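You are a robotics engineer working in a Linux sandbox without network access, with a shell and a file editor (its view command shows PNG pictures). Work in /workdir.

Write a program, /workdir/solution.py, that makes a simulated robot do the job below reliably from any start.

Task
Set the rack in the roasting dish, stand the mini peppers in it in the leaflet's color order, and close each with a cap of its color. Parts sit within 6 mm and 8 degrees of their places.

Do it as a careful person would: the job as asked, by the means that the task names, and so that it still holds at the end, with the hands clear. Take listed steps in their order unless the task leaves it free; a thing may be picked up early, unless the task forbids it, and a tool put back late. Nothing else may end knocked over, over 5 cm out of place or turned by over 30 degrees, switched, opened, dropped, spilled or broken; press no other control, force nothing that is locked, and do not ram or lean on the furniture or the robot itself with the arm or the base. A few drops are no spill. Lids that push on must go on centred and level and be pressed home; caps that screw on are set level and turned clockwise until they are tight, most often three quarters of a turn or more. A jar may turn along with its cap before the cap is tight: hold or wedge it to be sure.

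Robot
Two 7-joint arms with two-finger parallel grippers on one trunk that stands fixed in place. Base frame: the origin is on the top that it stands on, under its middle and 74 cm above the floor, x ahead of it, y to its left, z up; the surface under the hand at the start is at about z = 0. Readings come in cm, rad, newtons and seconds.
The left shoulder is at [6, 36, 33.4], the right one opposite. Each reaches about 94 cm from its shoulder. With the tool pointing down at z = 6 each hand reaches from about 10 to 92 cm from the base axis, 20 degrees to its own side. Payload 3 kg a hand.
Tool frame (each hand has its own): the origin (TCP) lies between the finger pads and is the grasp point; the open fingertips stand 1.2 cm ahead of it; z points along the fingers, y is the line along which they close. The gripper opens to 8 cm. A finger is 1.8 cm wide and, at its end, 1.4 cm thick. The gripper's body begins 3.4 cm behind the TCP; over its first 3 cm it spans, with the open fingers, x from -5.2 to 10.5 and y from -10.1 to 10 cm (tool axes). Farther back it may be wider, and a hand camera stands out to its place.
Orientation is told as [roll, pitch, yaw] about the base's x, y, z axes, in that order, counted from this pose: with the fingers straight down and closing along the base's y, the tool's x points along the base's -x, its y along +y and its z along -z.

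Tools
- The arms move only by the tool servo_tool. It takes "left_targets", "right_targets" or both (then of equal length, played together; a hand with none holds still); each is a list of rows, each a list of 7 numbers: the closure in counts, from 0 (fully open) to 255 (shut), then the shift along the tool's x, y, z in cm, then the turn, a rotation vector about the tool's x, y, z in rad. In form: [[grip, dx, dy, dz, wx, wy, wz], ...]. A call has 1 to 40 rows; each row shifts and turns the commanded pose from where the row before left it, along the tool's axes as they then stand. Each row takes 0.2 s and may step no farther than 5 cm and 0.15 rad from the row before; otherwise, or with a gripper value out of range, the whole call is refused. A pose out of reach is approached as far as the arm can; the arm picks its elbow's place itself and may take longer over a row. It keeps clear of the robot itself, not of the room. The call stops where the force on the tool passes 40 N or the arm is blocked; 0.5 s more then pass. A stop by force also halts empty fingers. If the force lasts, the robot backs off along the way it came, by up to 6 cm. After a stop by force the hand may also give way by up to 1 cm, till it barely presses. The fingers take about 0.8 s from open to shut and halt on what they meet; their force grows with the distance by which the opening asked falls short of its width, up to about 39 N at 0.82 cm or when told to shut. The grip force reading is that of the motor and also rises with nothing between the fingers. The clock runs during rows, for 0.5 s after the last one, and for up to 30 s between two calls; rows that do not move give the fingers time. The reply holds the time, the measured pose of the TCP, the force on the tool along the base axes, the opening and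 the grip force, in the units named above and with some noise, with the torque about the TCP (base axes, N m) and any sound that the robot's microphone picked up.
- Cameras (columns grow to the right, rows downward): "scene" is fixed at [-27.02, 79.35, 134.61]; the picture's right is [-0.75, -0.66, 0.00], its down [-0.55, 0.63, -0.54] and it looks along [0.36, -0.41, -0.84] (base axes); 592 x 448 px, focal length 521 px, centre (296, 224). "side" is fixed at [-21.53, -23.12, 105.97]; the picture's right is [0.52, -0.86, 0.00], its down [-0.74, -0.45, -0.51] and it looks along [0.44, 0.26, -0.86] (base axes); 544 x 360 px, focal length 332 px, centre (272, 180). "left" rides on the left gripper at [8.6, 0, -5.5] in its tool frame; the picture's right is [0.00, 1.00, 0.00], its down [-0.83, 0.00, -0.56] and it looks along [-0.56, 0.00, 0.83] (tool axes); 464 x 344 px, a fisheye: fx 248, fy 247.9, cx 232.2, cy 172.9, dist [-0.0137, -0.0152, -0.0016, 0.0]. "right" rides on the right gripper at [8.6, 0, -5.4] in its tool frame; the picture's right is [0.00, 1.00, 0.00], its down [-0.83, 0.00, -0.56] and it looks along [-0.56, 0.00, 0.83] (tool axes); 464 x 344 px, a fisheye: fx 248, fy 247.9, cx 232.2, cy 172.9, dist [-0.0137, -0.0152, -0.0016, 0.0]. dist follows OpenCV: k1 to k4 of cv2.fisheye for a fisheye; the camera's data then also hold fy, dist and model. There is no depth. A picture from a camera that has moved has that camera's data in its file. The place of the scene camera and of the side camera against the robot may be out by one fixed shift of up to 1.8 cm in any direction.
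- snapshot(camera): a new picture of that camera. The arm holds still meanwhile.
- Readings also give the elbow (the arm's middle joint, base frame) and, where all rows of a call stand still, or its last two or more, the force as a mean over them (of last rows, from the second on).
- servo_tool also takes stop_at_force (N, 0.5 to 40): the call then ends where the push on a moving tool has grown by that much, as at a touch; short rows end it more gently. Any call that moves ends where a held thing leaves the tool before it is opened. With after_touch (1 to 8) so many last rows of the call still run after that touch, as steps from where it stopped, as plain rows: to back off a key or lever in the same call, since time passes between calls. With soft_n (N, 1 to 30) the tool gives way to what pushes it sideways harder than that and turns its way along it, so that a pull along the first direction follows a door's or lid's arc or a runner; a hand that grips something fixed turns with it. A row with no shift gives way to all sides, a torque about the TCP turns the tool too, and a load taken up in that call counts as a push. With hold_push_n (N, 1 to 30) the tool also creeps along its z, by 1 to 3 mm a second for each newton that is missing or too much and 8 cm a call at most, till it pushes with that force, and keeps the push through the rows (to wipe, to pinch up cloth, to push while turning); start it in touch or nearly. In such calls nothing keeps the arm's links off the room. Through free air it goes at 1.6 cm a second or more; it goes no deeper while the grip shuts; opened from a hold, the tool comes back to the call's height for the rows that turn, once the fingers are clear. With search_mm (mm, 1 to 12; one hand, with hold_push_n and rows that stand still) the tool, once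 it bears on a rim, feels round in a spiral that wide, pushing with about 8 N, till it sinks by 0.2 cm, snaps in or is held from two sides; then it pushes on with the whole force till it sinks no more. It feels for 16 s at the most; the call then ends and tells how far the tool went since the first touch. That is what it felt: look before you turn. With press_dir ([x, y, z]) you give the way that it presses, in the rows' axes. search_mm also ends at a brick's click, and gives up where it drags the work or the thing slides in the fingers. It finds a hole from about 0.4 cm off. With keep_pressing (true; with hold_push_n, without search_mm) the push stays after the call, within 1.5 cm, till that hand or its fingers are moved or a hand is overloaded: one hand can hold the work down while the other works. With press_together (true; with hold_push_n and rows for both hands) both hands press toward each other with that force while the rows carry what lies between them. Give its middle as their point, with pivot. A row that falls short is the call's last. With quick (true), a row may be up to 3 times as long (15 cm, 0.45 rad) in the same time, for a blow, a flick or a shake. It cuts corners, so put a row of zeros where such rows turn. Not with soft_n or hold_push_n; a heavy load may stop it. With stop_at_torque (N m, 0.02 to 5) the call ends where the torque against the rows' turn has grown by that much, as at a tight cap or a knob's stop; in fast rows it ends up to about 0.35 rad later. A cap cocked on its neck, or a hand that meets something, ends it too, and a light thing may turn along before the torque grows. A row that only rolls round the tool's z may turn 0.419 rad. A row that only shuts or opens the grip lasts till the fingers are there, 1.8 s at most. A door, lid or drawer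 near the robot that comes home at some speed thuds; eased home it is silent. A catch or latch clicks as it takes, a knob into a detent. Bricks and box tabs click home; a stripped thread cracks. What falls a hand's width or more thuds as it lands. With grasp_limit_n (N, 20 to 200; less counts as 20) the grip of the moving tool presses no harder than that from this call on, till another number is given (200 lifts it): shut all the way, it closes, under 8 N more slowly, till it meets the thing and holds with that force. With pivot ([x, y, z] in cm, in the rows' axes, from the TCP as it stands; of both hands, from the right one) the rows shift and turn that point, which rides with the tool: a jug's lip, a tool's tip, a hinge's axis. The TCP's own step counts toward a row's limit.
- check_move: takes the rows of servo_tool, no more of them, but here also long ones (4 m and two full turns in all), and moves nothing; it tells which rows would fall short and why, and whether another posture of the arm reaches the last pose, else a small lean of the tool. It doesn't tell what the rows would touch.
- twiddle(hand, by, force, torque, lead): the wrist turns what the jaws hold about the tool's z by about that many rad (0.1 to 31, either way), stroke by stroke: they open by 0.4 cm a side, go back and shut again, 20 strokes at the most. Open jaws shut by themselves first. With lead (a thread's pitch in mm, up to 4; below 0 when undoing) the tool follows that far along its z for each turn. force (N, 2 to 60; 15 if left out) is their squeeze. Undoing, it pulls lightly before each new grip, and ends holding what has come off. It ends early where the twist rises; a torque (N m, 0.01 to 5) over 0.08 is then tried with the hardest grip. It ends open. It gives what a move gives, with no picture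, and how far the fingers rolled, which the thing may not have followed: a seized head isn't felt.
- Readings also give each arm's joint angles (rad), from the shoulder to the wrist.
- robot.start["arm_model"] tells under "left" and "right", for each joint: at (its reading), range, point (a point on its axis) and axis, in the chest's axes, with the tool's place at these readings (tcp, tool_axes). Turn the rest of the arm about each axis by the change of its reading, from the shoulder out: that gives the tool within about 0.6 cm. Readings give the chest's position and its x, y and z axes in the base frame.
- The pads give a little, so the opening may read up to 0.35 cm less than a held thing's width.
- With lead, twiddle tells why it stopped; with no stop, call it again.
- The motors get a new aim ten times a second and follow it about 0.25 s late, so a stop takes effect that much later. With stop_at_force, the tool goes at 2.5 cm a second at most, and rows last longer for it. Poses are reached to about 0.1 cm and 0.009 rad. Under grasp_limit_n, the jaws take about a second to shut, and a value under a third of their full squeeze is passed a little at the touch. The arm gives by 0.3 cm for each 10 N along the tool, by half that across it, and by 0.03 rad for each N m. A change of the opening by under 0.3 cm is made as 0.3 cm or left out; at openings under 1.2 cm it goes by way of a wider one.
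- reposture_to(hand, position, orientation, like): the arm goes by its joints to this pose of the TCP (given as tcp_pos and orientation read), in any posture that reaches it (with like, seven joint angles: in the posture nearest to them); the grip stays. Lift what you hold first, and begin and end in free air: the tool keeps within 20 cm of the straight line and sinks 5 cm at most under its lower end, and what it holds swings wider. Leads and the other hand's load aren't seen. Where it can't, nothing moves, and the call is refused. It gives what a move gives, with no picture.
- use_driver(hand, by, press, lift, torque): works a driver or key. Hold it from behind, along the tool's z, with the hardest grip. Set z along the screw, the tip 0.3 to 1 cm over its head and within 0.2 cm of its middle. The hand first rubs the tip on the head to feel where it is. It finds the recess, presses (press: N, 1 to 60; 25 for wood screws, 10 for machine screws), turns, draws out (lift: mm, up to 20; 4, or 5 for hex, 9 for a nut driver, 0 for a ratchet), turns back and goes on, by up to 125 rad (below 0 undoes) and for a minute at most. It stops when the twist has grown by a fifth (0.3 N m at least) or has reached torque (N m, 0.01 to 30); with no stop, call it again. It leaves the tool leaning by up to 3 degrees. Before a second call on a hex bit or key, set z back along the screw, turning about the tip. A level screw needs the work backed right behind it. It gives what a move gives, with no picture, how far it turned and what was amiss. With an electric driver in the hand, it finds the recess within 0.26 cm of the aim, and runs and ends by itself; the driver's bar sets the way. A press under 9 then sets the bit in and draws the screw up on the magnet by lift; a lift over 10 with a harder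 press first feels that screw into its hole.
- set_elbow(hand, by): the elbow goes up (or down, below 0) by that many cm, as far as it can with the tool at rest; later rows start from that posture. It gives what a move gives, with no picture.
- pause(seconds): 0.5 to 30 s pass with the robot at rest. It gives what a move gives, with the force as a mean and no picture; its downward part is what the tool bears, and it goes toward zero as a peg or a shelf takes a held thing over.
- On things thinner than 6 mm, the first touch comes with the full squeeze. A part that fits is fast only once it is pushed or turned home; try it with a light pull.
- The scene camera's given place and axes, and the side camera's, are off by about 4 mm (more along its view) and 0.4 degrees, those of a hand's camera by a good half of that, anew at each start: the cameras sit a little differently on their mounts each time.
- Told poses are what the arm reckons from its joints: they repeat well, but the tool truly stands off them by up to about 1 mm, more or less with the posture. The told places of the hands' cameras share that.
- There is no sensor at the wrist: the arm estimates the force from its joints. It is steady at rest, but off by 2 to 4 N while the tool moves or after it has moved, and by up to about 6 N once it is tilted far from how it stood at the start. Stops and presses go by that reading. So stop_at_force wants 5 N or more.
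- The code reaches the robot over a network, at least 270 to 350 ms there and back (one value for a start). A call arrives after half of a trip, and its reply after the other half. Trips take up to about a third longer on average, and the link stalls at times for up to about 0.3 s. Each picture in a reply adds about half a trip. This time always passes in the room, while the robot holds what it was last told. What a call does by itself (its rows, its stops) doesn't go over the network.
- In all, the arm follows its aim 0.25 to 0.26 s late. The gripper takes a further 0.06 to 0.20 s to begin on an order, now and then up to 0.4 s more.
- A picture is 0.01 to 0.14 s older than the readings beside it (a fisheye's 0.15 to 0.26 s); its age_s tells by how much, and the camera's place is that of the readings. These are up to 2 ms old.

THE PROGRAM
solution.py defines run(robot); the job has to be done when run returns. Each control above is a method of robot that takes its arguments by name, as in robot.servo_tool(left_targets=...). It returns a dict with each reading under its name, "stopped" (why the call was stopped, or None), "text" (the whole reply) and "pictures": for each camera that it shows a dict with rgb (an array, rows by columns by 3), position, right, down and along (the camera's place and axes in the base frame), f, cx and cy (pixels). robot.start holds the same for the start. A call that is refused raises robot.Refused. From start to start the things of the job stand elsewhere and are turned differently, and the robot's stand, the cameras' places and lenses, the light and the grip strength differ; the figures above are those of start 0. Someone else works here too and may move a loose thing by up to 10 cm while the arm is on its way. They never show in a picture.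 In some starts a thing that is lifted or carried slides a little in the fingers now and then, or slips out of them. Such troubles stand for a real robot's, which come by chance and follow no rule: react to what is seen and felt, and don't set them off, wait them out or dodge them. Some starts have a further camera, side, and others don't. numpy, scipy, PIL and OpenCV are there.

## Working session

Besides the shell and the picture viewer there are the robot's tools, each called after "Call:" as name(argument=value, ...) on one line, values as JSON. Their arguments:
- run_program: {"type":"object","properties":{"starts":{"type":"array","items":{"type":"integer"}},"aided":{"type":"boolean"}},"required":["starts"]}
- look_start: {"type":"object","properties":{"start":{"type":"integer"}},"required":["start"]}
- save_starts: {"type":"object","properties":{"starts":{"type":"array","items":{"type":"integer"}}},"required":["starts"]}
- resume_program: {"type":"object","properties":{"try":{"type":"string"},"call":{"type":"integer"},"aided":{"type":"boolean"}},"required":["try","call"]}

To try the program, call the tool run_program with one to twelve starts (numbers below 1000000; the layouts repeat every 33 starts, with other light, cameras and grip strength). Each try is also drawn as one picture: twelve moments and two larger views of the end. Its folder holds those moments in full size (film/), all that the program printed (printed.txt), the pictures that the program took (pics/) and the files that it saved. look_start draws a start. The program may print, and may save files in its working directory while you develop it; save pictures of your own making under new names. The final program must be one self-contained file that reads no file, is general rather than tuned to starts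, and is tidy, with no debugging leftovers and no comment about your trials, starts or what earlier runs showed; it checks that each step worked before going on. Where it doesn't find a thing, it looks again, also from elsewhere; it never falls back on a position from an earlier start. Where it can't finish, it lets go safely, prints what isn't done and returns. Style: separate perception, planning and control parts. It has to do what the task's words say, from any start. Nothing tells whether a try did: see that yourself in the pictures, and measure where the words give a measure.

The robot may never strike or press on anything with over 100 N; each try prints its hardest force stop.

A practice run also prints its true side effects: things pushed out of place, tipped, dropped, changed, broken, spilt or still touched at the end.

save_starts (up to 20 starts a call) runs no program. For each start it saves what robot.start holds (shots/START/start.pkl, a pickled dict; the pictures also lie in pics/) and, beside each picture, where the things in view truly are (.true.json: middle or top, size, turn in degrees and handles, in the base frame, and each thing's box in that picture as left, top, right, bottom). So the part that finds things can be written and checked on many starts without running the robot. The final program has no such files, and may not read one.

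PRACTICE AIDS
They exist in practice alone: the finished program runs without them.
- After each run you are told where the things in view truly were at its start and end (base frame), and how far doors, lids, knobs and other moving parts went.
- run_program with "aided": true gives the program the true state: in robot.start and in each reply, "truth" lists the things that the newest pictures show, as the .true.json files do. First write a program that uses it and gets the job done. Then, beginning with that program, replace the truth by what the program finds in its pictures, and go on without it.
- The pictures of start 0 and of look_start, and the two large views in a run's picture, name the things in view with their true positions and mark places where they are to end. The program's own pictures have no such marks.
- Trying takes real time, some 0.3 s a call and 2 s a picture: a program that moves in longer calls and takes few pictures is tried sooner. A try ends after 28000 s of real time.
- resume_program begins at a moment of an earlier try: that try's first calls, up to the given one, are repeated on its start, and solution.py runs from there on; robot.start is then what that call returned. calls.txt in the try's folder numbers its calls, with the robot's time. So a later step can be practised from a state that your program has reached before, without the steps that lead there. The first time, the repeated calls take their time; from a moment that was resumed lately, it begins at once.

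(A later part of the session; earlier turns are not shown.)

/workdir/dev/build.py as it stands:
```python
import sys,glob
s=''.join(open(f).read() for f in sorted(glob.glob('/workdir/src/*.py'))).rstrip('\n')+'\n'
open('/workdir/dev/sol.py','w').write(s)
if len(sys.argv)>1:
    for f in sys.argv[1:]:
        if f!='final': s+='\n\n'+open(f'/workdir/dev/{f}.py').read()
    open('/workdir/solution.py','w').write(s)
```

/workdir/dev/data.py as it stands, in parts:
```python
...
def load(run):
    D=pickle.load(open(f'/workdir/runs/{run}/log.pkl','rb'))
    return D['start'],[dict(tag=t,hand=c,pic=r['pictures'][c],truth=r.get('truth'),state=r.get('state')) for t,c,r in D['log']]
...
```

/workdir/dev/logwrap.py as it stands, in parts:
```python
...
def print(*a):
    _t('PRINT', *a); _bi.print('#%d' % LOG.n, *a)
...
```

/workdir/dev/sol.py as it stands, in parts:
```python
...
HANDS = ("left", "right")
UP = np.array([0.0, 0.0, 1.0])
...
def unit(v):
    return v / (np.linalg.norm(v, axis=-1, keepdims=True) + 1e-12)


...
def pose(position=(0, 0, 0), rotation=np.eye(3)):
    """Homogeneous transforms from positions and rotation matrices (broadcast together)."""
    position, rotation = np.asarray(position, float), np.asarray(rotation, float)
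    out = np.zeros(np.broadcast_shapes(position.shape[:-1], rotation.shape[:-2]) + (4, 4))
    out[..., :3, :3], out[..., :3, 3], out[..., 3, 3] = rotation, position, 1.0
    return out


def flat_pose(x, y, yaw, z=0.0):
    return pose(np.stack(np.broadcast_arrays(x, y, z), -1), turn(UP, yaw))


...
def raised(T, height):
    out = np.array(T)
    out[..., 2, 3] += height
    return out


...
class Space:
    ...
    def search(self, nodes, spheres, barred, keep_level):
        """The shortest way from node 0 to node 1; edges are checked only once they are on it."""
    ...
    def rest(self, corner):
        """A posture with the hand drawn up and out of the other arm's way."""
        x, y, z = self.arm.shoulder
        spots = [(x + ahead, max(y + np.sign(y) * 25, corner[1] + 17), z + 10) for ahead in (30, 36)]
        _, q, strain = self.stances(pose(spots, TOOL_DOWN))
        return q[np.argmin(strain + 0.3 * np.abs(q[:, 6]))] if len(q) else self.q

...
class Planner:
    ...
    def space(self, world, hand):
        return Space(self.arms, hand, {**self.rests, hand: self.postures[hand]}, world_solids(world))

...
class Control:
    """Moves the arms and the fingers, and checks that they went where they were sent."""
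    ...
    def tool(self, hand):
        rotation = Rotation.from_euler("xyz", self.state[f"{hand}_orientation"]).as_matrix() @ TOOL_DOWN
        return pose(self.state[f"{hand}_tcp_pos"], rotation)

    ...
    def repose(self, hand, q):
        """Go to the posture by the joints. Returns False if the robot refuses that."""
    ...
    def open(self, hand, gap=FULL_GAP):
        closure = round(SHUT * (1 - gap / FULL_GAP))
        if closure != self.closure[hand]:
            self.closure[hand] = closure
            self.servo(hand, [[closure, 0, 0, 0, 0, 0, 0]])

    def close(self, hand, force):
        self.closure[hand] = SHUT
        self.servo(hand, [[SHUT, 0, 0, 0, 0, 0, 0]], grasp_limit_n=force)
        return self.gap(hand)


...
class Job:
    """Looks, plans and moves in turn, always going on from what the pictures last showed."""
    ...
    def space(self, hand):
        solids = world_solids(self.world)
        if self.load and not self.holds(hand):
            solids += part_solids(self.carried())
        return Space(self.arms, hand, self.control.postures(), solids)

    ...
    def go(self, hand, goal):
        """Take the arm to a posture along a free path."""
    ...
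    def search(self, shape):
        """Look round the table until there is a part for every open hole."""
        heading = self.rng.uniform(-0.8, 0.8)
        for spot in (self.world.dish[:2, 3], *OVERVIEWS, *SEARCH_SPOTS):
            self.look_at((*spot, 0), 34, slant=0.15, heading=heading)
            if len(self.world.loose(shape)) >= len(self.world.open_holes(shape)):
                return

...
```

```bash
cd /workdir && grep -v TEXT runs/009_start0/trace.txt > /tmp/tr.txt; grep -n "^#2[5-9][0-9] \|^#30[0-8] " /tmp/tr.txt | grep -v "look\|choose" | cut -c1-190 | head -50; cat dev/e3.py | head -40
```

```text
332:#250 t513 c61 take green pepper c[15.1, -26.47, 2.84] tilt1 s0.96 v3 | left tcp[15.2, -26.4, 4.6] z[-0.19, -0.27, -0.94] cost1.2 | left tcp[35.5, 14.7, 5.1] z[-0.24, 0.24, -0.94] cost1.2
333:#251 t520 c61    repos left [50.43, 2.65, 30.88] gap 7.3 F [-2.9, 0.7, -0.9]  
334:#252 t522 c61    repos left [15.1, -26.29, 13.59] gap 7.3 F [-3.8, 0.2, 0.6]  
336:#254 t525 c62    servo left [15.3, -26.47, 10.6] gap 7.3 F [-1.0, 0.7, 1.4]  
337:#255 t527 c62    servo left [15.19, -26.48, 9.42] gap 7.3 F [-1.8, -1.2, 3.0] {'stop_at_force': 8.0} 
338:#256 t529 c62    servo left [15.23, -26.48, 18.49] gap 7.3 F [-1.2, -1.1, -0.6]  
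340:#257 t529 c62 PRINT Trying again: a finger touched something on its way to the green pepper.
343:#257 t529 c62 take green pepper c[15.13, -26.55, 2.81] tilt1 s0.98 v3 | left tcp[15.2, -26.4, 4.6] z[-0.21, -0.28, -0.94] cost0.5 | left tcp[35.5, 14.7, 5.1] z[-0.24, 0.24, -0.94] cost1.
344:#258 t532 c63    repos left [15.29, -26.37, 13.59] gap 7.3 F [-1.6, -0.2, 2.0]  
346:#260 t534 c63    servo left [15.1, -26.48, 10.62] gap 7.3 F [-0.3, -1.0, 3.2]  
347:#261 t536 c63    servo left [15.15, -26.47, 9.35] gap 7.3 F [-1.7, -1.8, 2.4] {'stop_at_force': 8.0} 
348:#262 t538 c63    servo left [15.15, -26.44, 18.27] gap 7.3 F [-1.4, 0.7, -0.6]  
350:#263 t538 c63 PRINT Trying again: a finger touched something on its way to the green pepper.
353:#263 t538 c64 take green pepper c[15.11, -26.53, 2.85] tilt1 s0.98 v3 | left tcp[15.2, -26.4, 4.6] z[-0.28, -0.21, -0.94] cost0.6 | left tcp[35.5, 14.7, 5.1] z[-0.24, 0.24, -0.94] cost0.
354:#264 t541 c64    repos left [15.23, -26.54, 13.59] gap 7.3 F [-1.5, -0.3, 1.2]  
356:#266 t544 c64    repos left [15.18, -26.49, 13.53] gap 7.3 F [-1.9, -0.2, 0.8]  
358:#268 t546 c65    servo left [15.29, -26.44, 10.5] gap 7.3 F [-0.8, -0.5, 1.6]  
359:#269 t548 c65    servo left [15.3, -26.44, 9.44] gap 7.3 F [0.3, 0.0, 0.8] {'stop_at_force': 8.0} 
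360:#270 t550 c65    servo left [15.21, -26.5, 18.42] gap 7.3 F [-0.5, -0.3, 0.4]  
362:#271 t550 c65 PRINT Trying again: a finger touched something on its way to the green pepper.
365:#271 t550 c66 take green pepper c[15.08, -26.53, 2.77] tilt1 s0.99 v3 | left tcp[15.2, -26.5, 4.5] z[-0.35, -0.03, -0.94] cost0.6 | left tcp[35.5, 14.7, 5.1] z[-0.24, 0.24, -0.94] cost0.
366:#272 t550 c66 REFUSED reposture_to left [15.2, -26.5, 13.5] [0.42, 0.93, 1.06, 1.84, -0.56, 0.89, -1.37] it found no way there; nothing moved
367:#273 t553 c66    repos left [18.59, -23.95, 12.9] gap 7.3 F [-2.3, -2.9, 1.6]  
368:#274 t553 c66 REFUSED reposture_to left [15.2, -26.5, 13.5] [0.42, 0.93, 1.06, 1.84, -0.56, 0.89, -1.37] it found no way there; nothing moved
369:#275 t554 c66    repos left [23.57, -22.76, 11.96] gap 7.3 F [-2.1, -1.6, 2.2]  
370:#276 t554 c66 REFUSED reposture_to left [15.2, -26.5, 13.5] [0.42, 0.93, 1.06, 1.84, -0.56, 0.89, -1.37] it found no way there; nothing moved
371:#277 t556 c66    repos left [22.08, -19.74, 11.17] gap 7.3 F [-1.0, -2.0, 1.1]  
372:#278 t556 c66 REFUSED reposture_to left [15.2, -26.5, 13.5] [0.42, 0.93, 1.06, 1.84, -0.56, 0.89, -1.37] it found no way there; nothing moved
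373:#279 t558 c66    repos left [18.44, -27.58, 16.02] gap 7.3 F [-0.7, -2.6, 0.3]  
374:#280 t558 c66 REFUSED reposture_to left [15.2, -26.5, 13.5] [0.42, 0.93, 1.06, 1.84, -0.56, 0.89, -1.37] it found no way there; nothing moved
375:#280 t558 c66 PRINT Trying again: the left arm found no free way.
378:#280 t558 c67 take green pepper c[15.08, -26.53, 2.77] tilt1 s0.99 v3 | left tcp[15.2, -26.5, 4.5] z[-0.29, -0.2, -0.94] cost0.7 | left tcp[35.5, 14.7, 5.1] z[-0.24, 0.24, -0.94] cost1.0
379:#281 t561 c67    repos left [15.18, -26.45, 13.53] gap 7.3 F [-1.2, -1.1, 0.4]  
381:#283 t563 c67    servo left [15.19, -26.46, 10.52] gap 7.3 F [-1.2, -0.2, 2.5]  
382:#284 t564 c67    servo left [15.22, -26.5, 9.42] gap 7.3 F [-0.8, 0.1, 3.2] {'stop_at_force': 8.0} 
383:#285 t567 c67    servo left [15.26, -26.52, 18.35] gap 7.3 F [-2.2, -0.9, 1.2]  
385:#286 t567 c67 PRINT Trying again: a finger touched something on its way to the green pepper.
388:#286 t567 c68 take green pepper c[15.1, -26.55, 2.76] tilt1 s0.99 v3 | left tcp[15.2, -26.4, 4.5] z[-0.21, -0.28, -0.94] cost0.8 | left tcp[35.5, 14.7, 5.1] z[-0.24, 0.24, -0.94] cost1.1
389:#287 t570 c68    repos left [15.16, -26.41, 13.52] gap 7.3 F [-1.8, 0.8, 2.1]  
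391:#289 t572 c68    servo left [15.23, -26.43, 10.51] gap 7.3 F [-2.6, -0.1, 1.3]  
392:#290 t574 c68    servo left [15.22, -26.45, 9.43] gap 7.3 F [-2.1, 0.3, 3.0] {'stop_at_force': 8.0} 
393:#291 t576 c68    servo left [15.25, -26.43, 18.41] gap 7.3 F [-1.2, 0.8, 0.6]  
395:#292 t576 c68 PRINT Trying again: a finger touched something on its way to the green pepper.
398:#292 t576 c69 take green pepper c[15.12, -26.53, 2.79] tilt1 s0.98 v3 | left tcp[15.2, -26.4, 4.6] z[-0.14, -0.32, -0.94] cost0.7 | left tcp[35.5, 14.7, 5.1] z[-0.24, 0.24, -0.94] cost1.
399:#293 t578 c69    repos left [15.22, -26.5, 13.51] gap 7.3 F [-0.1, -0.6, 1.2]  
401:#295 t582 c70    repos left [15.21, -26.47, 13.52] gap 7.3 F [0.4, -1.3, 1.9]  
403:#297 t584 c70    servo left [15.31, -26.37, 10.62] gap 7.3 F [-0.2, -1.0, 2.6]  
404:#298 t586 c70    servo left [15.27, -26.4, 9.3] gap 7.3 F [0.0, -0.2, 2.9] {'stop_at_force': 8.0} 
405:#299 t588 c70    servo left [15.3, -26.37, 18.33] gap 7.3 F [-1.9, -1.3, 0.4]  
407:#300 t588 c70 PRINT Trying again: a finger touched something on its way to the green pepper.
def run(robot):
    np.set_printoptions(precision=2,suppress=True,linewidth=160)
    b=Bot(robot);K={h:Kin(robot.start,h) for h in('left','right')}
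    def go(h,p,R,seed):
        q=K[h].ik(np.array(p,float),R,seed)
        if q is None: print('no ik',p);return
        q0=np.array(b.last[h+'_joint angles']);t0=b.last['t']
        try:
            r=b.call('reposture_to',hand=h,position=[float(x) for x in p],orientation=[float(x) for x in R2rpy(R)],like=[float(x) for x in q])
        except robot.Refused as e:
            print('REFUSED',p,e);return
        pp,RR=b.pose(h)
        print('  ',h,p,'dq %.2f dt %.1f'%(np.abs(q-q0).max(),r['t']-t0),'qerr',np.array(r[h+'_joint angles'])-q,'perr',pp-p,[l for l in r['text'].split('\n') if not l.startswith(('left','right','chest','t:','head'))])
    go('left',[38,25,38],down(-20),[0.3,-0.5,0,2.4,0,1.2,0])
    go('left',[36,10,20],down(-40,10),[0.7,0,0,2.4,0,0.8,0])
    go('left',[36,10,20],down(-40,10),[0.0,0,0.7,2.4,0,0.8,0])
    go('left',[36,10,20],down(-40,10),[1.5,0,-0.8,2.4,0,0.8,0])
    go('left',[34,15,8],down(-40,10),[0.7,0,0,2.4,0,0.8,0])
    go('left',[34,15,5],down(-40,10),[0.7,0,0,2.4,0,0.8,0])
    go('left',[34,15,20],down(-40,10),[0.7,0,0,2.4,0,0.8,0])
    go('left',[33,60,14],down(0,25),[-0.7,0,0,2.4,0,0.8,0]);b.snap('left','rack')
    go('left',[33,60,14],down(90,20),[-0.7,0,0,2.4,0,0.8,0]);b.snap('left','rack')
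    go('left',[40,56,14],down(0,-25),[-0.7,0,0,2.4,0,0.8,0]);b.snap('left','caps')
    go('left',[48,50,14],down(-90,0),[-0.7,0,0,2.4,0,0.8,0]);b.snap('left','caps')
    go('left',[50,66,14],down(90,0),[-0.7,0,0,2.4,0,0.8,0]);b.snap('left','caps')
    go('left',[36,30,16],down(0,0),[0.2,0,0,2.4,0,0.8,0])
    go('left',[32,14,16],down(0,0),[0.7,0,0,2.4,0,0.8,0])
    go('right',[34,-14,26],down(90,-40),[0.2,0,0,2.4,0,0.8,0]);b.snap('right','hand')
    go('right',[34,-12,16],down(90,-50),[0.2,0,0,2.4,0,0.8,0]);b.snap('right','hand')
    go('left',[32,14,16],down(-90,0),[0.7,0,0,2.4,0,0.8,0]);b.snap('right','hand')
    go('left',[32,14,16],down(-170,0),[0.7,0,0,2.4,0,0.8,2]);b.snap('right','hand')
    go('left',[32,14,16],down(-135,0),[0.7,0,0,2.4,0,0.8,2]);b.snap('right','hand')
    b.snap('scene');b.snap('side')
    go('left',[36,30,20],down(0,0),[0.2,0,0,2.4,0,0.8,0])
    go('right',[44,-20,20],down(0,0),[0.2,0,0,2.4,0,0.8,0])
    go('right',[55,-35,25],down(-30,-20),[0.2,0,0,2.4,0,0.8,0]);b.snap('right','corner')
    go('right',[37,-19,8],down(0,-20),[0.2,0,0,2.4,0,0.8,0]);b.snap('right','lying')
    go('right',[46,-26,10],down(90,0),[0.2,0,0,2.4,0,0.8,0]);b.snap('right','lying')
    go('right',[40,-20,12],down(170,0),[0.2,0,0,2.4,0,0.8,-2.5]);b.snap('right','lying')
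    go('right',[30,-36,22],down(0,40),[0.0,0,0,2.4,0,0.8,0]);b.snap('right','near')
```

```bash
cd /workdir && cat > dev/e5.py <<'EOF'
def run(robot):
    c=Control(robot)
    job=Job(robot)
    job.world.leaflet=flat_pose(50,12,0)
    job.rests={h:job.space(h).rest(job.world.corner) for h in HANDS}
    job.go('right',job.rests['right']); c=job.control
    c.repose('left',np.array([0.43,0.6,0.9,1.9,-0.1,0.8,0.5]))
    c.close('left',20)
    print(c.tool('left').round(2))
    def ray(p,d,n=36,step=0.5):
        d=unit(np.array(d,float)); y=unit(np.cross(UP,d)); x=np.cross(y,d)
        if x[2]<0: x,y=-x,-y
        T=pose(p,np.c_[x,y,d]); now=c.tool('left')
        mid=raised(T,0); rows=[]
        sh=(T[:3,3]-now[:3,3])@now[:3,:3]; sp=Rotation.from_matrix(now[:3,:3].T@T[:3,:3]).as_rotvec()
        rows=[[255,*map(float,sh),*map(float,sp)]]+[[255,0,0,step,0,0,0]]*n
        r=robot.check_move(left_targets=rows)
        return r
    for z in (4,12,22):
        r=ray((6+20*0.7,-36+20*0.7,z+8),(-0.7,-0.7,-0.5))
        print({k:v for k,v in r.items() if k not in('pictures',)})
EOF
python3 dev/build.py e5
```

```text
(no output)
```

Call:
run_program(starts=[0], aided=true)

```text
start 0: the program ran to its end; ended at 10 s after 7 calls; force stops 0; side effects: none; picture: runs/010_start0/film.png
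truly, at the start (base frame, cm): cream roasting dish middle [31.3, 18.9, 1.7], turned -91.0 degrees; steel pepper rack middle [27.3, 58.1, 2.5], turned -85.0 degrees; red mini pepper middle [24.8, -18.7, 3.8], turned -89.0 degrees; red pepper cap middle [53.9, 53.3, 2.9], turned 147.0 degrees; yellow mini pepper middle [34.7, -10.2, 3.8], turned 155.0 degrees; yellow pepper cap middle [44.0, 46.9, 2.9], turned -50.0 degrees; green mini pepper middle [37.3, -34.4, 3.8], turned 124.0 degrees; green pepper cap middle [43.7, 72.6, 2.9], turned -56.0 degrees; orange mini pepper middle [22.3, -12.1, 3.8], turned 2.0 degrees; orange pepper cap middle [55.5, 60.7, 2.9], turned -96.0 degrees; orange mini pepper middle [33.4, -18.6, 3.8], turned 11.0 degrees; orange pepper cap middle [57.8, 45.7, 2.1], turned 12.0 degrees; green mini pepper middle [15.2, -26.5, 2.8], turned 71.0 degrees; green pepper cap middle [44.0, 54.6, 2.9], turned 110.0 degrees; yellow mini pepper middle [20.7, -39.0, 3.8], turned -52.0 degrees; yellow pepper cap middle [55.5, 70.0, 2.9], turned 175.0 degrees
truly, at the end (base frame, cm): cream roasting dish middle [31.3, 18.9, 1.7], turned -91.0 degrees; steel pepper rack middle [27.3, 58.1, 2.5], turned -85.0 degrees; red mini pepper middle [24.8, -18.7, 3.8], turned -89.0 degrees; red pepper cap middle [53.9, 53.3, 2.9], turned 147.0 degrees; yellow mini pepper middle [34.7, -10.2, 3.8], turned 155.0 degrees; yellow pepper cap middle [44.0, 46.9, 2.9], turned -50.0 degrees; green mini pepper middle [37.3, -34.4, 3.8], turned 124.0 degrees; green pepper cap middle [43.7, 72.6, 2.9], turned -56.0 degrees; orange mini pepper middle [22.3, -12.1, 3.8], turned 2.0 degrees; orange pepper cap middle [55.5, 60.7, 2.9], turned -96.0 degrees; orange mini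 pepper middle [33.4, -18.6, 3.8], turned 11.0 degrees; orange pepper cap middle [57.8, 45.7, 2.1], turned 12.0 degrees; green mini pepper middle [15.2, -26.5, 2.8], turned 71.0 degrees; green pepper cap middle [44.0, 54.6, 2.9], turned 110.0 degrees; yellow mini pepper middle [20.7, -39.0, 3.8], turned -52.0 degrees; yellow pepper cap middle [55.5, 70.0, 2.9], turned 175.0 degrees
 no clear posture reaches the last pose from here)', 'left hand would fall short': 'row 14, 15, 16, 17, 18, 19, 20, 21, 22, 23, 24, 25, 26, 27, 28, 29, 30, 31, 32, 33, 34, 35, 36, 37 (row 14: the arm would meet the other arm; short by 0.7 cm and 0.0 rad; no clear posture reaches the last pose from here)', 'truth': [{'name': 'cream roasting dish', 'centre': [31.3, 18.9, 1.7], 'size': [40.4, 19.0, 3.4], 'yaw': -91.0, 'tilt': 0, 'foot_top_z': [0.0, 3.4]}, {'name': 'steel pepper rack', 'centre': [27.3, 58.1, 2.5], 'size': [33.3, 17.8, 5.0], 'yaw': -85.0, 'tilt': 0, 'foot_top_z': [0.0, 5.0]}, {'name': 'red mini pepper', 'centre': [24.8, -18.7, 3.8], 'size': [5.2, 5.1, 5.6], 'yaw': -89.0, 'tilt': 0, 'foot_top_z': [1.0, 6.6]}, {'name': 'red pepper cap', 'centre': [53.9, 53.3, 2.9], 'size': [4.9, 4.9, 3.9], 'yaw': 147.0, 'tilt': 0, 'foot_top_z': [1.0, 4.9]}, {'name': 'yellow mini pepper', 'centre': [34.7, -10.2, 3.8], 'size': [5.2, 5.1, 5.6], 'yaw': 155.0, 'tilt': 0, 'foot_top_z': [1.0, 6.6]}, {'name': 'yellow pepper cap', 'centre': [44.0, 46.9, 2.9], 'size': [4.9, 4.9, 3.9], 'yaw': -50.0, 'tilt': 0, 'foot_top_z': [1.0, 4.9]}, {'name': 'green mini pepper', 'centre': [37.3, -34.4, 3.8], 'size': [5.2, 5.1, 5.6], 'yaw': 124.0, 'tilt': 0, 'foot_top_z': [1.0, 6.6]}, {'name': 'green pepper cap', 'centre': [43.7, 72.6, 2.9], 'size': [4.9, 4.9, 3.9], 'yaw': -56.0, 'tilt': 0, 'foot_top_z': [1.0, 4.9]}, {'name':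 'orange mini pepper', 'centre': [22.3, -12.1, 3.8], 'size': [5.2, 5.1, 5.6], 'yaw': 2.0, 'tilt': 0, 'foot_top_z': [1.0, 6.6]}, {'name': 'orange pepper cap', 'centre': [55.5, 60.7, 2.9], 'size': [4.9, 4.9, 3.9], 'yaw': -96.0, 'tilt': 0, 'foot_top_z': [1.0, 4.9]}, {'name': 'orange mini pepper', 'centre': [33.4, -18.6, 3.8], 'size': [5.2, 5.1, 5.6], 'yaw': 11.0, 'tilt': 0, 'foot_top_z': [1.0, 6.6]}, {'name': 'orange pepper cap', 'centre': [57.8, 45.7, 2.1], 'size': [4.9, 4.9, 3.9], 'yaw': 12.0, 'tilt': 8, 'foot_top_z': [-0.2, 4.4]}, {'name': 'green mini pepper', 'centre': [15.2, -26.5, 2.8], 'size': [5.2, 5.1, 5.6], 'yaw': 71.0, 'tilt': 0, 'foot_top_z': [0.0, 5.6]}, {'name': 'green pepper cap', 'centre': [44.0, 54.6, 2.9], 'size': [4.9, 4.9, 3.9], 'yaw': 110.0, 'tilt': 0, 'foot_top_z': [1.0, 4.9]}, {'name': 'yellow mini pepper', 'centre': [20.7, -39.0, 3.8], 'size': [5.2, 5.1, 5.6], 'yaw': -52.0, 'tilt': 0, 'foot_top_z': [1.0, 6.6]}, {'name': 'yellow pepper cap', 'centre': [55.5, 70.0, 2.9], 'size': [4.9, 4.9, 3.9], 'yaw': 175.0, 'tilt': 0, 'foot_top_z': [1.0, 4.9]}]}
```

```bash
cd /workdir && cat > dev/e5.py <<'EOF'
def run(robot):
    import pickle,re
    job=Job(robot)
    job.world.leaflet=flat_pose(50,12,0)
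    job.rests={h:job.space(h).rest(job.world.corner) for h in HANDS}
    job.go('right',job.rests['right']); c=job.control
    c.repose('left',np.array([0.43,0.6,0.9,1.9,-0.1,0.8,0.5]))
    c.close('left',20)
    out=[]
    def ray(hand,p,d,n=38,step=0.5):
        d=unit(np.array(d,float)); y=unit(np.cross(UP,d)); x=np.cross(y,d)
        if x[2]<0: x,y=-x,-y
        T=pose(p,np.c_[x,y,d]); now=c.tool(hand)
        sh=(T[:3,3]-now[:3,3])@now[:3,:3]; sp=Rotation.from_matrix(now[:3,:3].T@T[:3,:3]).as_rotvec()
        rows=[[255,*map(float,sh),*map(float,sp)]]+[[255,0,0,step,0,0,0]]*n
        try: r=robot.check_move(**{hand+'_targets':rows})
        except robot.Refused as e: out.append((hand,T,str(e)));return
        out.append((hand,T,str(r.get(hand+' hand would fall short'))))
    for az in (0,15,30,45,60,75,90,105):
        for z in (1,4,7,10,13,16,19,22,26,30):
            o=np.array([np.cos(np.radians(az)),np.sin(np.radians(az)),0]);d=unit(-o*0.8-0.6*UP)
            ray('left',np.array([6,-36,z])+9*o-d*11,d)
    job.go('left',job.rests['left'])
    c.repose('right',np.array([0.0,0.1,0.0,2.6,0,0.9,0.0]));c.close('right',20)
    print(c.tool('right').round(2))
    for az in (0,15,30,45,60):
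        for z in (1,4,7,10,13,16):
            o=np.array([np.cos(np.radians(az)),np.sin(np.radians(az)),0]);d=unit(-o*0.7-0.7*UP)
            ray('right',np.array([6,-36,z])+9*o-d*11,d)
    pickle.dump(out,open('rays.pkl','wb'))
EOF
python3 dev/build.py e5
```

```text
(no output)
```

Call:
run_program(starts=[0], aided=true)

```text
start 0: the program ran to its end; ended at 56 s after 117 calls; force stops 0; side effects: none; picture: runs/011_start0/film.png
truly, at the start (base frame, cm): cream roasting dish middle [31.3, 18.9, 1.7], turned -91.0 degrees; steel pepper rack middle [27.3, 58.1, 2.5], turned -85.0 degrees; red mini pepper middle [24.8, -18.7, 3.8], turned -89.0 degrees; red pepper cap middle [53.9, 53.3, 2.9], turned 147.0 degrees; yellow mini pepper middle [34.7, -10.2, 3.8], turned 155.0 degrees; yellow pepper cap middle [44.0, 46.9, 2.9], turned -50.0 degrees; green mini pepper middle [37.3, -34.4, 3.8], turned 124.0 degrees; green pepper cap middle [43.7, 72.6, 2.9], turned -56.0 degrees; orange mini pepper middle [22.3, -12.1, 3.8], turned 2.0 degrees; orange pepper cap middle [55.5, 60.7, 2.9], turned -96.0 degrees; orange mini pepper middle [33.4, -18.6, 3.8], turned 11.0 degrees; orange pepper cap middle [57.8, 45.7, 2.1], turned 12.0 degrees; green mini pepper middle [15.2, -26.5, 2.8], turned 71.0 degrees; green pepper cap middle [44.0, 54.6, 2.9], turned 110.0 degrees; yellow mini pepper middle [20.7, -39.0, 3.8], turned -52.0 degrees; yellow pepper cap middle [55.5, 70.0, 2.9], turned 175.0 degrees
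truly, at the end (base frame, cm): cream roasting dish middle [31.3, 18.9, 1.7], turned -91.0 degrees; steel pepper rack middle [27.3, 58.1, 2.5], turned -85.0 degrees; red mini pepper middle [24.8, -18.7, 3.8], turned -89.0 degrees; red pepper cap middle [53.9, 53.3, 2.9], turned 147.0 degrees; yellow mini pepper middle [34.7, -10.2, 3.8], turned 155.0 degrees; yellow pepper cap middle [44.0, 46.9, 2.9], turned -50.0 degrees; green mini pepper middle [37.3, -34.4, 3.8], turned 124.0 degrees; green pepper cap middle [43.7, 72.6, 2.9], turned -56.0 degrees; orange mini pepper middle [22.3, -12.1, 3.8], turned 2.0 degrees; orange pepper cap middle [55.5, 60.7, 2.9], turned -96.0 degrees; orange mini pepper middle [33.4, -18.6, 3.8], turned 11.0 degrees; orange pepper cap middle [57.8, 45.7, 2.1], turned 12.0 degrees; green mini pepper middle [15.2, -26.5, 2.8], turned 71.0 degrees; green pepper cap middle [44.0, 54.6, 2.9], turned 110.0 degrees; yellow mini pepper middle [20.7, -39.0, 3.8], turned -52.0 degrees; yellow pepper cap middle [55.5, 70.0, 2.9], turned 175.0 degrees
[[ -0.9   -0.    -0.44  39.94]
 [ -0.     1.     0.   -35.99]
 [  0.44   0.    -0.9   10.36]
 [  0.     0.     0.     1.  ]]
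```

```bash
cd /workdir && cat > /tmp/a.py <<'EOF'
import pickle,re,numpy as np
R=pickle.load(open('/workdir/runs/011_start0/rays.pkl','rb'))
last=None
for h,T,t in R:
    m=re.search(r'\(row (\d+): ([^;]*); short by ([\d.]+)',t)
    az=round(np.degrees(np.arctan2(-T[1,2],-T[0,2])))
    if az!=last: print('\n',h,az,end=': ')
    last=az
    if not m: print('--',end=' ');continue
    p=T[:3,3]+T[:3,2]*((int(m[1])-1)*0.5-float(m[3])+1.2)-(6,-36,0)
    print('(%.1f %.1f z%.1f%s)'%(*p,'' if 'other arm' in m[2] else ' '+m[2][-12:]+m[1]),end=' ')
EOF
python3 /tmp/a.py
```

```text
 left 0: (17.2 0.0 z7.2 is stretched1) (10.8 0.0 z5.3 robot's body17) (10.8 0.0 z8.3 robot's body17) (10.8 0.0 z11.3 robot's body17) (10.8 0.0 z14.3 robot's body17) (25.7 0.0 z28.5) (26.8 0.0 z32.4) (29.6 0.0 z37.5) (30.8 0.0 z42.3) (31.9 0.0 z47.2) 
 left 15: (10.8 2.9 z2.6 robot's body16) (10.5 2.8 z5.4 robot's body17) (10.5 2.8 z8.4 robot's body17) (10.5 2.8 z11.4 robot's body17) (10.5 2.8 z14.4 robot's body17) (11.7 3.1 z18.3) (18.0 4.8 z26.3) (20.9 5.6 z31.5) (22.8 6.1 z36.9) (24.5 6.6 z42.2) 
 left 30: (9.8 5.7 z2.7 robot's body16) (9.5 5.5 z5.5 robot's body17) (9.5 5.5 z8.5 robot's body17) (9.5 5.5 z11.5 robot's body17) (9.5 5.5 z14.4 robot's body17) (12.7 7.3 z20.3) (13.3 7.7 z23.8) (12.9 7.5 z26.4) (11.3 6.5 z29.0) (13.1 7.6 z34.6) 
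 left 45: (8.0 8.0 z2.7 robot's body16) (7.8 7.8 z5.5 robot's body17) (7.8 7.8 z8.5 robot's body17) (7.8 7.8 z11.5 robot's body17) (9.8 9.8 z16.6) (11.2 11.2 z21.1) (11.5 11.5 z24.4) (11.0 11.0 z26.9) (10.6 10.6 z30.5) (11.2 11.2 z35.2) 
 left 60: (5.7 9.8 z2.7 robot's body16) (5.5 9.5 z5.5 robot's body17) (5.5 9.5 z8.5 robot's body17) (5.5 9.5 z11.5 robot's body17) (6.9 12.0 z16.7) (7.9 13.8 z21.2) (8.1 14.0 z24.4) (7.8 13.5 z26.9) (7.5 13.1 z30.6) (8.0 13.8 z35.2) 
 left 75: (2.9 10.9 z2.7 robot's body16) (2.8 10.6 z5.5 robot's body17) (2.8 10.6 z8.5 robot's body17) (2.8 10.6 z11.5 robot's body17) (2.8 10.5 z14.4 robot's body17) (3.9 14.4 z20.4) (4.0 15.0 z23.9) (3.9 14.5 z26.5) (3.6 13.5 z29.7) (4.4 16.5 z36.1) 
 left 90: (0.0 50.5 z32.1 he shoulder)1) (0.0 49.9 z34.7 he shoulder)1) (0.0 48.8 z36.9 he shoulder)1) (0.0 47.6 z39.0 he shoulder)1) (0.0 46.0 z40.8 he shoulder)1) (0.0 43.7 z42.0 he shoulder)1) (0.0 23.9 z30.2 robot's body1) (0.0 20.0 z30.2 robot's body1) (0.0 19.6 z33.9 robot's body1) (0.0 19.3 z37.7) 
 left 105: (-15.4 57.6 z39.0 robot's body1) (-15.2 56.9 z41.4 robot's body1) (-15.0 56.0 z43.7 robot's body1) (-14.7 54.9 z45.9 robot's body1) (-14.4 53.6 z47.9 robot's body1) (-14.0 52.2 z49.8 robot's body1) (-13.6 50.9 z51.8 he shoulder)1) (-13.3 49.5 z53.7 robot's body1) (-12.4 46.1 z55.0 he shoulder)1) (-7.3 27.2 z44.3 robot's body1) 
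 right 0: (12.2 0.0 z4.2 robot's body13) (11.1 0.0 z6.1 he shoulder)16) (10.8 0.0 z8.8 robot's body17) (10.8 0.0 z11.8 robot's body17) (10.6 0.0 z14.6 robot's body17) (10.4 0.0 z17.4 robot's body18) 
 right 15: (11.8 3.2 z4.3 robot's body13) (10.7 2.9 z6.1 he shoulder)16) (10.5 2.8 z8.9 robot's body16) (10.5 2.8 z11.9 robot's body16) (10.3 2.8 z14.6 robot's body17) (10.1 2.7 z17.4 robot's body18) 
 right 30: (10.6 6.1 z4.3 robot's body13) (9.6 5.5 z6.1 he shoulder)16) (9.5 5.5 z9.0 robot's body16) (9.6 5.5 z12.1 robot's body16) (9.3 5.3 z14.7 robot's body17) (9.0 5.2 z17.4 robot's body18) 
 right 45: (8.7 8.7 z4.3 robot's body12) (7.8 7.8 z6.1 he shoulder)16) (7.8 7.8 z9.1 robot's body16) (7.8 7.8 z12.1 robot's body16) (7.6 7.6 z14.7 robot's body17) (7.3 7.3 z17.3 robot's body18) 
 right 60: (6.1 10.6 z4.3 robot's body13) (5.5 9.6 z6.1 he shoulder)16) (5.5 9.6 z9.1 robot's body16) (5.5 9.6 z12.1 robot's body16) (5.3 9.3 z14.7 robot's body17) (5.1 8.9 z17.3 robot's body18) 
```

```bash
cd /workdir && python3 - <<'EOF'
s=open('dev/e5.py').read()
i=s.index("    for az in (0,15,30,45,60,75,90,105)")
s=s[:i]+'''    for az in (0,30,60):
        for z in (1,4,7,10,13,16,20,25,30,35,40,50,60):
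            o=np.array([np.cos(np.radians(az)),np.sin(np.radians(az)),0]);d=unit(-o*0.8-0.6*UP)
            ray('left',np.array([0,0,z])+4*o-d*15,d)
    for az in (45,):
        for z in np.arange(11,17,0.5):
            o=np.array([np.cos(np.radians(az)),np.sin(np.radians(az)),0]);d=unit(-o*0.9-0.43*UP)
            ray('left',np.array([6,36,z])+9*o*(1,-1,1)-d*(1,-1,1)*9,d*(1,-1,1))
    pickle.dump(out,open('rays.pkl','wb'))
'''
open('dev/e5.py','w').write(s)
EOF
python3 dev/build.py e5; cat > /tmp/b.py <<'EOF'
import json,glob,numpy as np
for i in range(33):
    th={}
    for f in glob.glob(f'/workdir/shots/{i}/pics/*.true.json'):
        for t in json.load(open(f))['things']: th[(t['name'],tuple(t['centre']))]=t
    o=[]
    for t in th.values():
        if 'mini' in t['name'] or 'cap' in t['name']:
            c=np.array(t['centre'][:2]);r=min(np.linalg.norm(c-(6,36)),np.linalg.norm(c-(6,-36)));rp=np.linalg.norm(c)
            if r<16 or rp<18: o.append('%s%s r%.1f p%.1f t%d'%(t['name'][-3:],t['centre'][:2],r,rp,t['tilt']))
    if o: print(i,o)
EOF
python3 /tmp/b.py
```

```text
0 ['per[15.2, -26.5] r13.2 p30.5 t0', 'per[20.7, -39.0] r15.0 p44.2 t0']
1 ['per[15.7, -24.7] r14.9 p29.3 t0']
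3 ['per[17.0, -24.9] r15.6 p30.1 t0', 'per[20.8, -37.1] r14.8 p42.5 t0']
4 ['per[20.0, -40.3] r14.6 p45.0 t85']
5 ['per[10.9, -3.9] r32.5 p11.6 t0', 'per[18.2, -32.2] r12.8 p37.0 t0']
6 ['per[15.9, -24.1] r15.5 p28.9 t0', 'per[21.1, -38.1] r15.2 p43.6 t0']
10 ['per[15.1, -26.7] r13.0 p30.7 t0']
11 ['per[20.0, -41.7] r15.1 p46.2 t0']
12 ['per[21.4, -36.6] r15.4 p42.4 t0']
13 ['per[15.9, -2.3] r35.1 p16.1 t0', 'per[20.1, -29.5] r15.5 p35.7 t0']
16 ['per[10.2, -3.9] r32.4 p10.9 t0']
17 ['per[19.6, -36.1] r13.6 p41.1 t0']
19 ['per[17.7, -42.5] r13.4 p46.0 t0', 'per[14.9, -24.2] r14.8 p28.4 t0']
20 ['per[12.6, -12.8] r24.1 p18.0 t0', 'per[16.8, -3.5] r34.2 p17.2 t0', 'per[20.8, -40.7] r15.5 p45.7 t85']
21 ['per[20.1, -36.5] r14.1 p41.7 t0']
22 ['per[15.9, -27.6] r13.0 p31.9 t0', 'per[20.6, -37.9] r14.7 p43.1 t0']
23 ['per[21.5, -36.4] r15.5 p42.3 t0']
24 ['per[15.0, -26.7] r12.9 p30.6 t0']
25 ['per[16.4, -28.2] r13.0 p32.6 t0']
26 ['per[15.2, -3.3] r34.0 p15.6 t0', 'per[19.0, -40.5] r13.8 p44.7 t85']
28 ['per[11.0, -10.1] r26.4 p14.9 t0']
29 ['per[21.2, -39.7] r15.6 p45.0 t0']
30 ['per[21.2, -37.6] r15.3 p43.2 t0']
31 ['per[14.8, -8.6] r28.8 p17.1 t0']
32 ['per[13.5, -23.1] r14.9 p26.8 t0']
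```

Call:
run_program(starts=[0], aided=true)

```text
start 0: the program ran to its end; ended at 27 s after 55 calls; force stops 0; side effects: none; picture: runs/012_start0/film.png
truly, at the start (base frame, cm): cream roasting dish middle [31.3, 18.9, 1.7], turned -91.0 degrees; steel pepper rack middle [27.3, 58.1, 2.5], turned -85.0 degrees; red mini pepper middle [24.8, -18.7, 3.8], turned -89.0 degrees; red pepper cap middle [53.9, 53.3, 2.9], turned 147.0 degrees; yellow mini pepper middle [34.7, -10.2, 3.8], turned 155.0 degrees; yellow pepper cap middle [44.0, 46.9, 2.9], turned -50.0 degrees; green mini pepper middle [37.3, -34.4, 3.8], turned 124.0 degrees; green pepper cap middle [43.7, 72.6, 2.9], turned -56.0 degrees; orange mini pepper middle [22.3, -12.1, 3.8], turned 2.0 degrees; orange pepper cap middle [55.5, 60.7, 2.9], turned -96.0 degrees; orange mini pepper middle [33.4, -18.6, 3.8], turned 11.0 degrees; orange pepper cap middle [57.8, 45.7, 2.1], turned 12.0 degrees; green mini pepper middle [15.2, -26.5, 2.8], turned 71.0 degrees; green pepper cap middle [44.0, 54.6, 2.9], turned 110.0 degrees; yellow mini pepper middle [20.7, -39.0, 3.8], turned -52.0 degrees; yellow pepper cap middle [55.5, 70.0, 2.9], turned 175.0 degrees
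truly, at the end (base frame, cm): cream roasting dish middle [31.3, 18.9, 1.7], turned -91.0 degrees; steel pepper rack middle [27.3, 58.1, 2.5], turned -85.0 degrees; red mini pepper middle [24.8, -18.7, 3.8], turned -89.0 degrees; red pepper cap middle [53.9, 53.3, 2.9], turned 147.0 degrees; yellow mini pepper middle [34.7, -10.2, 3.8], turned 155.0 degrees; yellow pepper cap middle [44.0, 46.9, 2.9], turned -50.0 degrees; green mini pepper middle [37.3, -34.4, 3.8], turned 124.0 degrees; green pepper cap middle [43.7, 72.6, 2.9], turned -56.0 degrees; orange mini pepper middle [22.3, -12.1, 3.8], turned 2.0 degrees; orange pepper cap middle [55.5, 60.7, 2.9], turned -96.0 degrees; orange mini pepper middle [33.4, -18.6, 3.8], turned 11.0 degrees; orange pepper cap middle [57.8, 45.7, 2.1], turned 12.0 degrees; green mini pepper middle [15.2, -26.5, 2.8], turned 71.0 degrees; green pepper cap middle [44.0, 54.6, 2.9], turned 110.0 degrees; yellow mini pepper middle [20.7, -39.0, 3.8], turned -52.0 degrees; yellow pepper cap middle [55.5, 70.0, 2.9], turned 175.0 degrees
```

```bash
cd /workdir && sed -i 's/011_/012_/; s/-(6,-36,0)//' /tmp/a.py && python3 /tmp/a.py
```

```text
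 left 0: (6.0 0.0 z2.5 robot's body25) (5.4 0.0 z5.0 robot's body26) (3.9 0.0 z6.9 robot's body30) (3.2 0.0 z9.4 robot's body32) (2.0 0.0 z11.5 robot's body35) (1.5 0.0 z14.1 robot's body36) (0.7 0.0 z17.5 robot's body38) -- -- -- -- -- -- 
 left 30: (5.2 3.0 z2.5 robot's body25) (4.6 2.7 z5.0 robot's body26) (3.4 2.0 z6.9 robot's body30) (3.0 1.8 z9.6 robot's body31) (1.8 1.0 z11.6 robot's body34) (1.4 0.8 z14.2 robot's body36) (0.8 0.5 z17.7 robot's body37) (0.1 0.0 z22.1 robot's body39) -- -- -- -- -- 
 left 60: (16.6 28.8 z23.0 robot's body1) (16.6 28.7 z25.8 robot's body1) (16.6 28.8 z28.9 robot's body1) (16.3 28.2 z31.4 robot's body1) (15.8 27.3 z33.6 robot's body1) (15.0 26.1 z35.6 robot's body1) (14.3 24.8 z38.5 robot's body1) (13.8 23.8 z42.6 robot's body1) (10.8 18.8 z43.3 robot's body1) (6.0 10.3 z40.9 he shoulder)10) -- -- -- 
 left -45: (13.7 28.3 z11.9 robot's body13) (13.7 28.3 z12.4 robot's body13) (13.7 28.3 z12.9 robot's body13) (13.7 28.3 z13.4 robot's body13) (13.7 28.3 z13.9 robot's body13) (13.6 28.4 z14.4 robot's body14) (13.5 28.5 z14.8 robot's body14) (13.4 28.6 z15.2 robot's body14) (13.3 28.7 z15.6 robot's body15) (13.1 28.9 z16.0 robot's body15) (12.6 29.4 z16.1 robot's body17) (11.8 30.2 z16.1 robot's body19) 
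```

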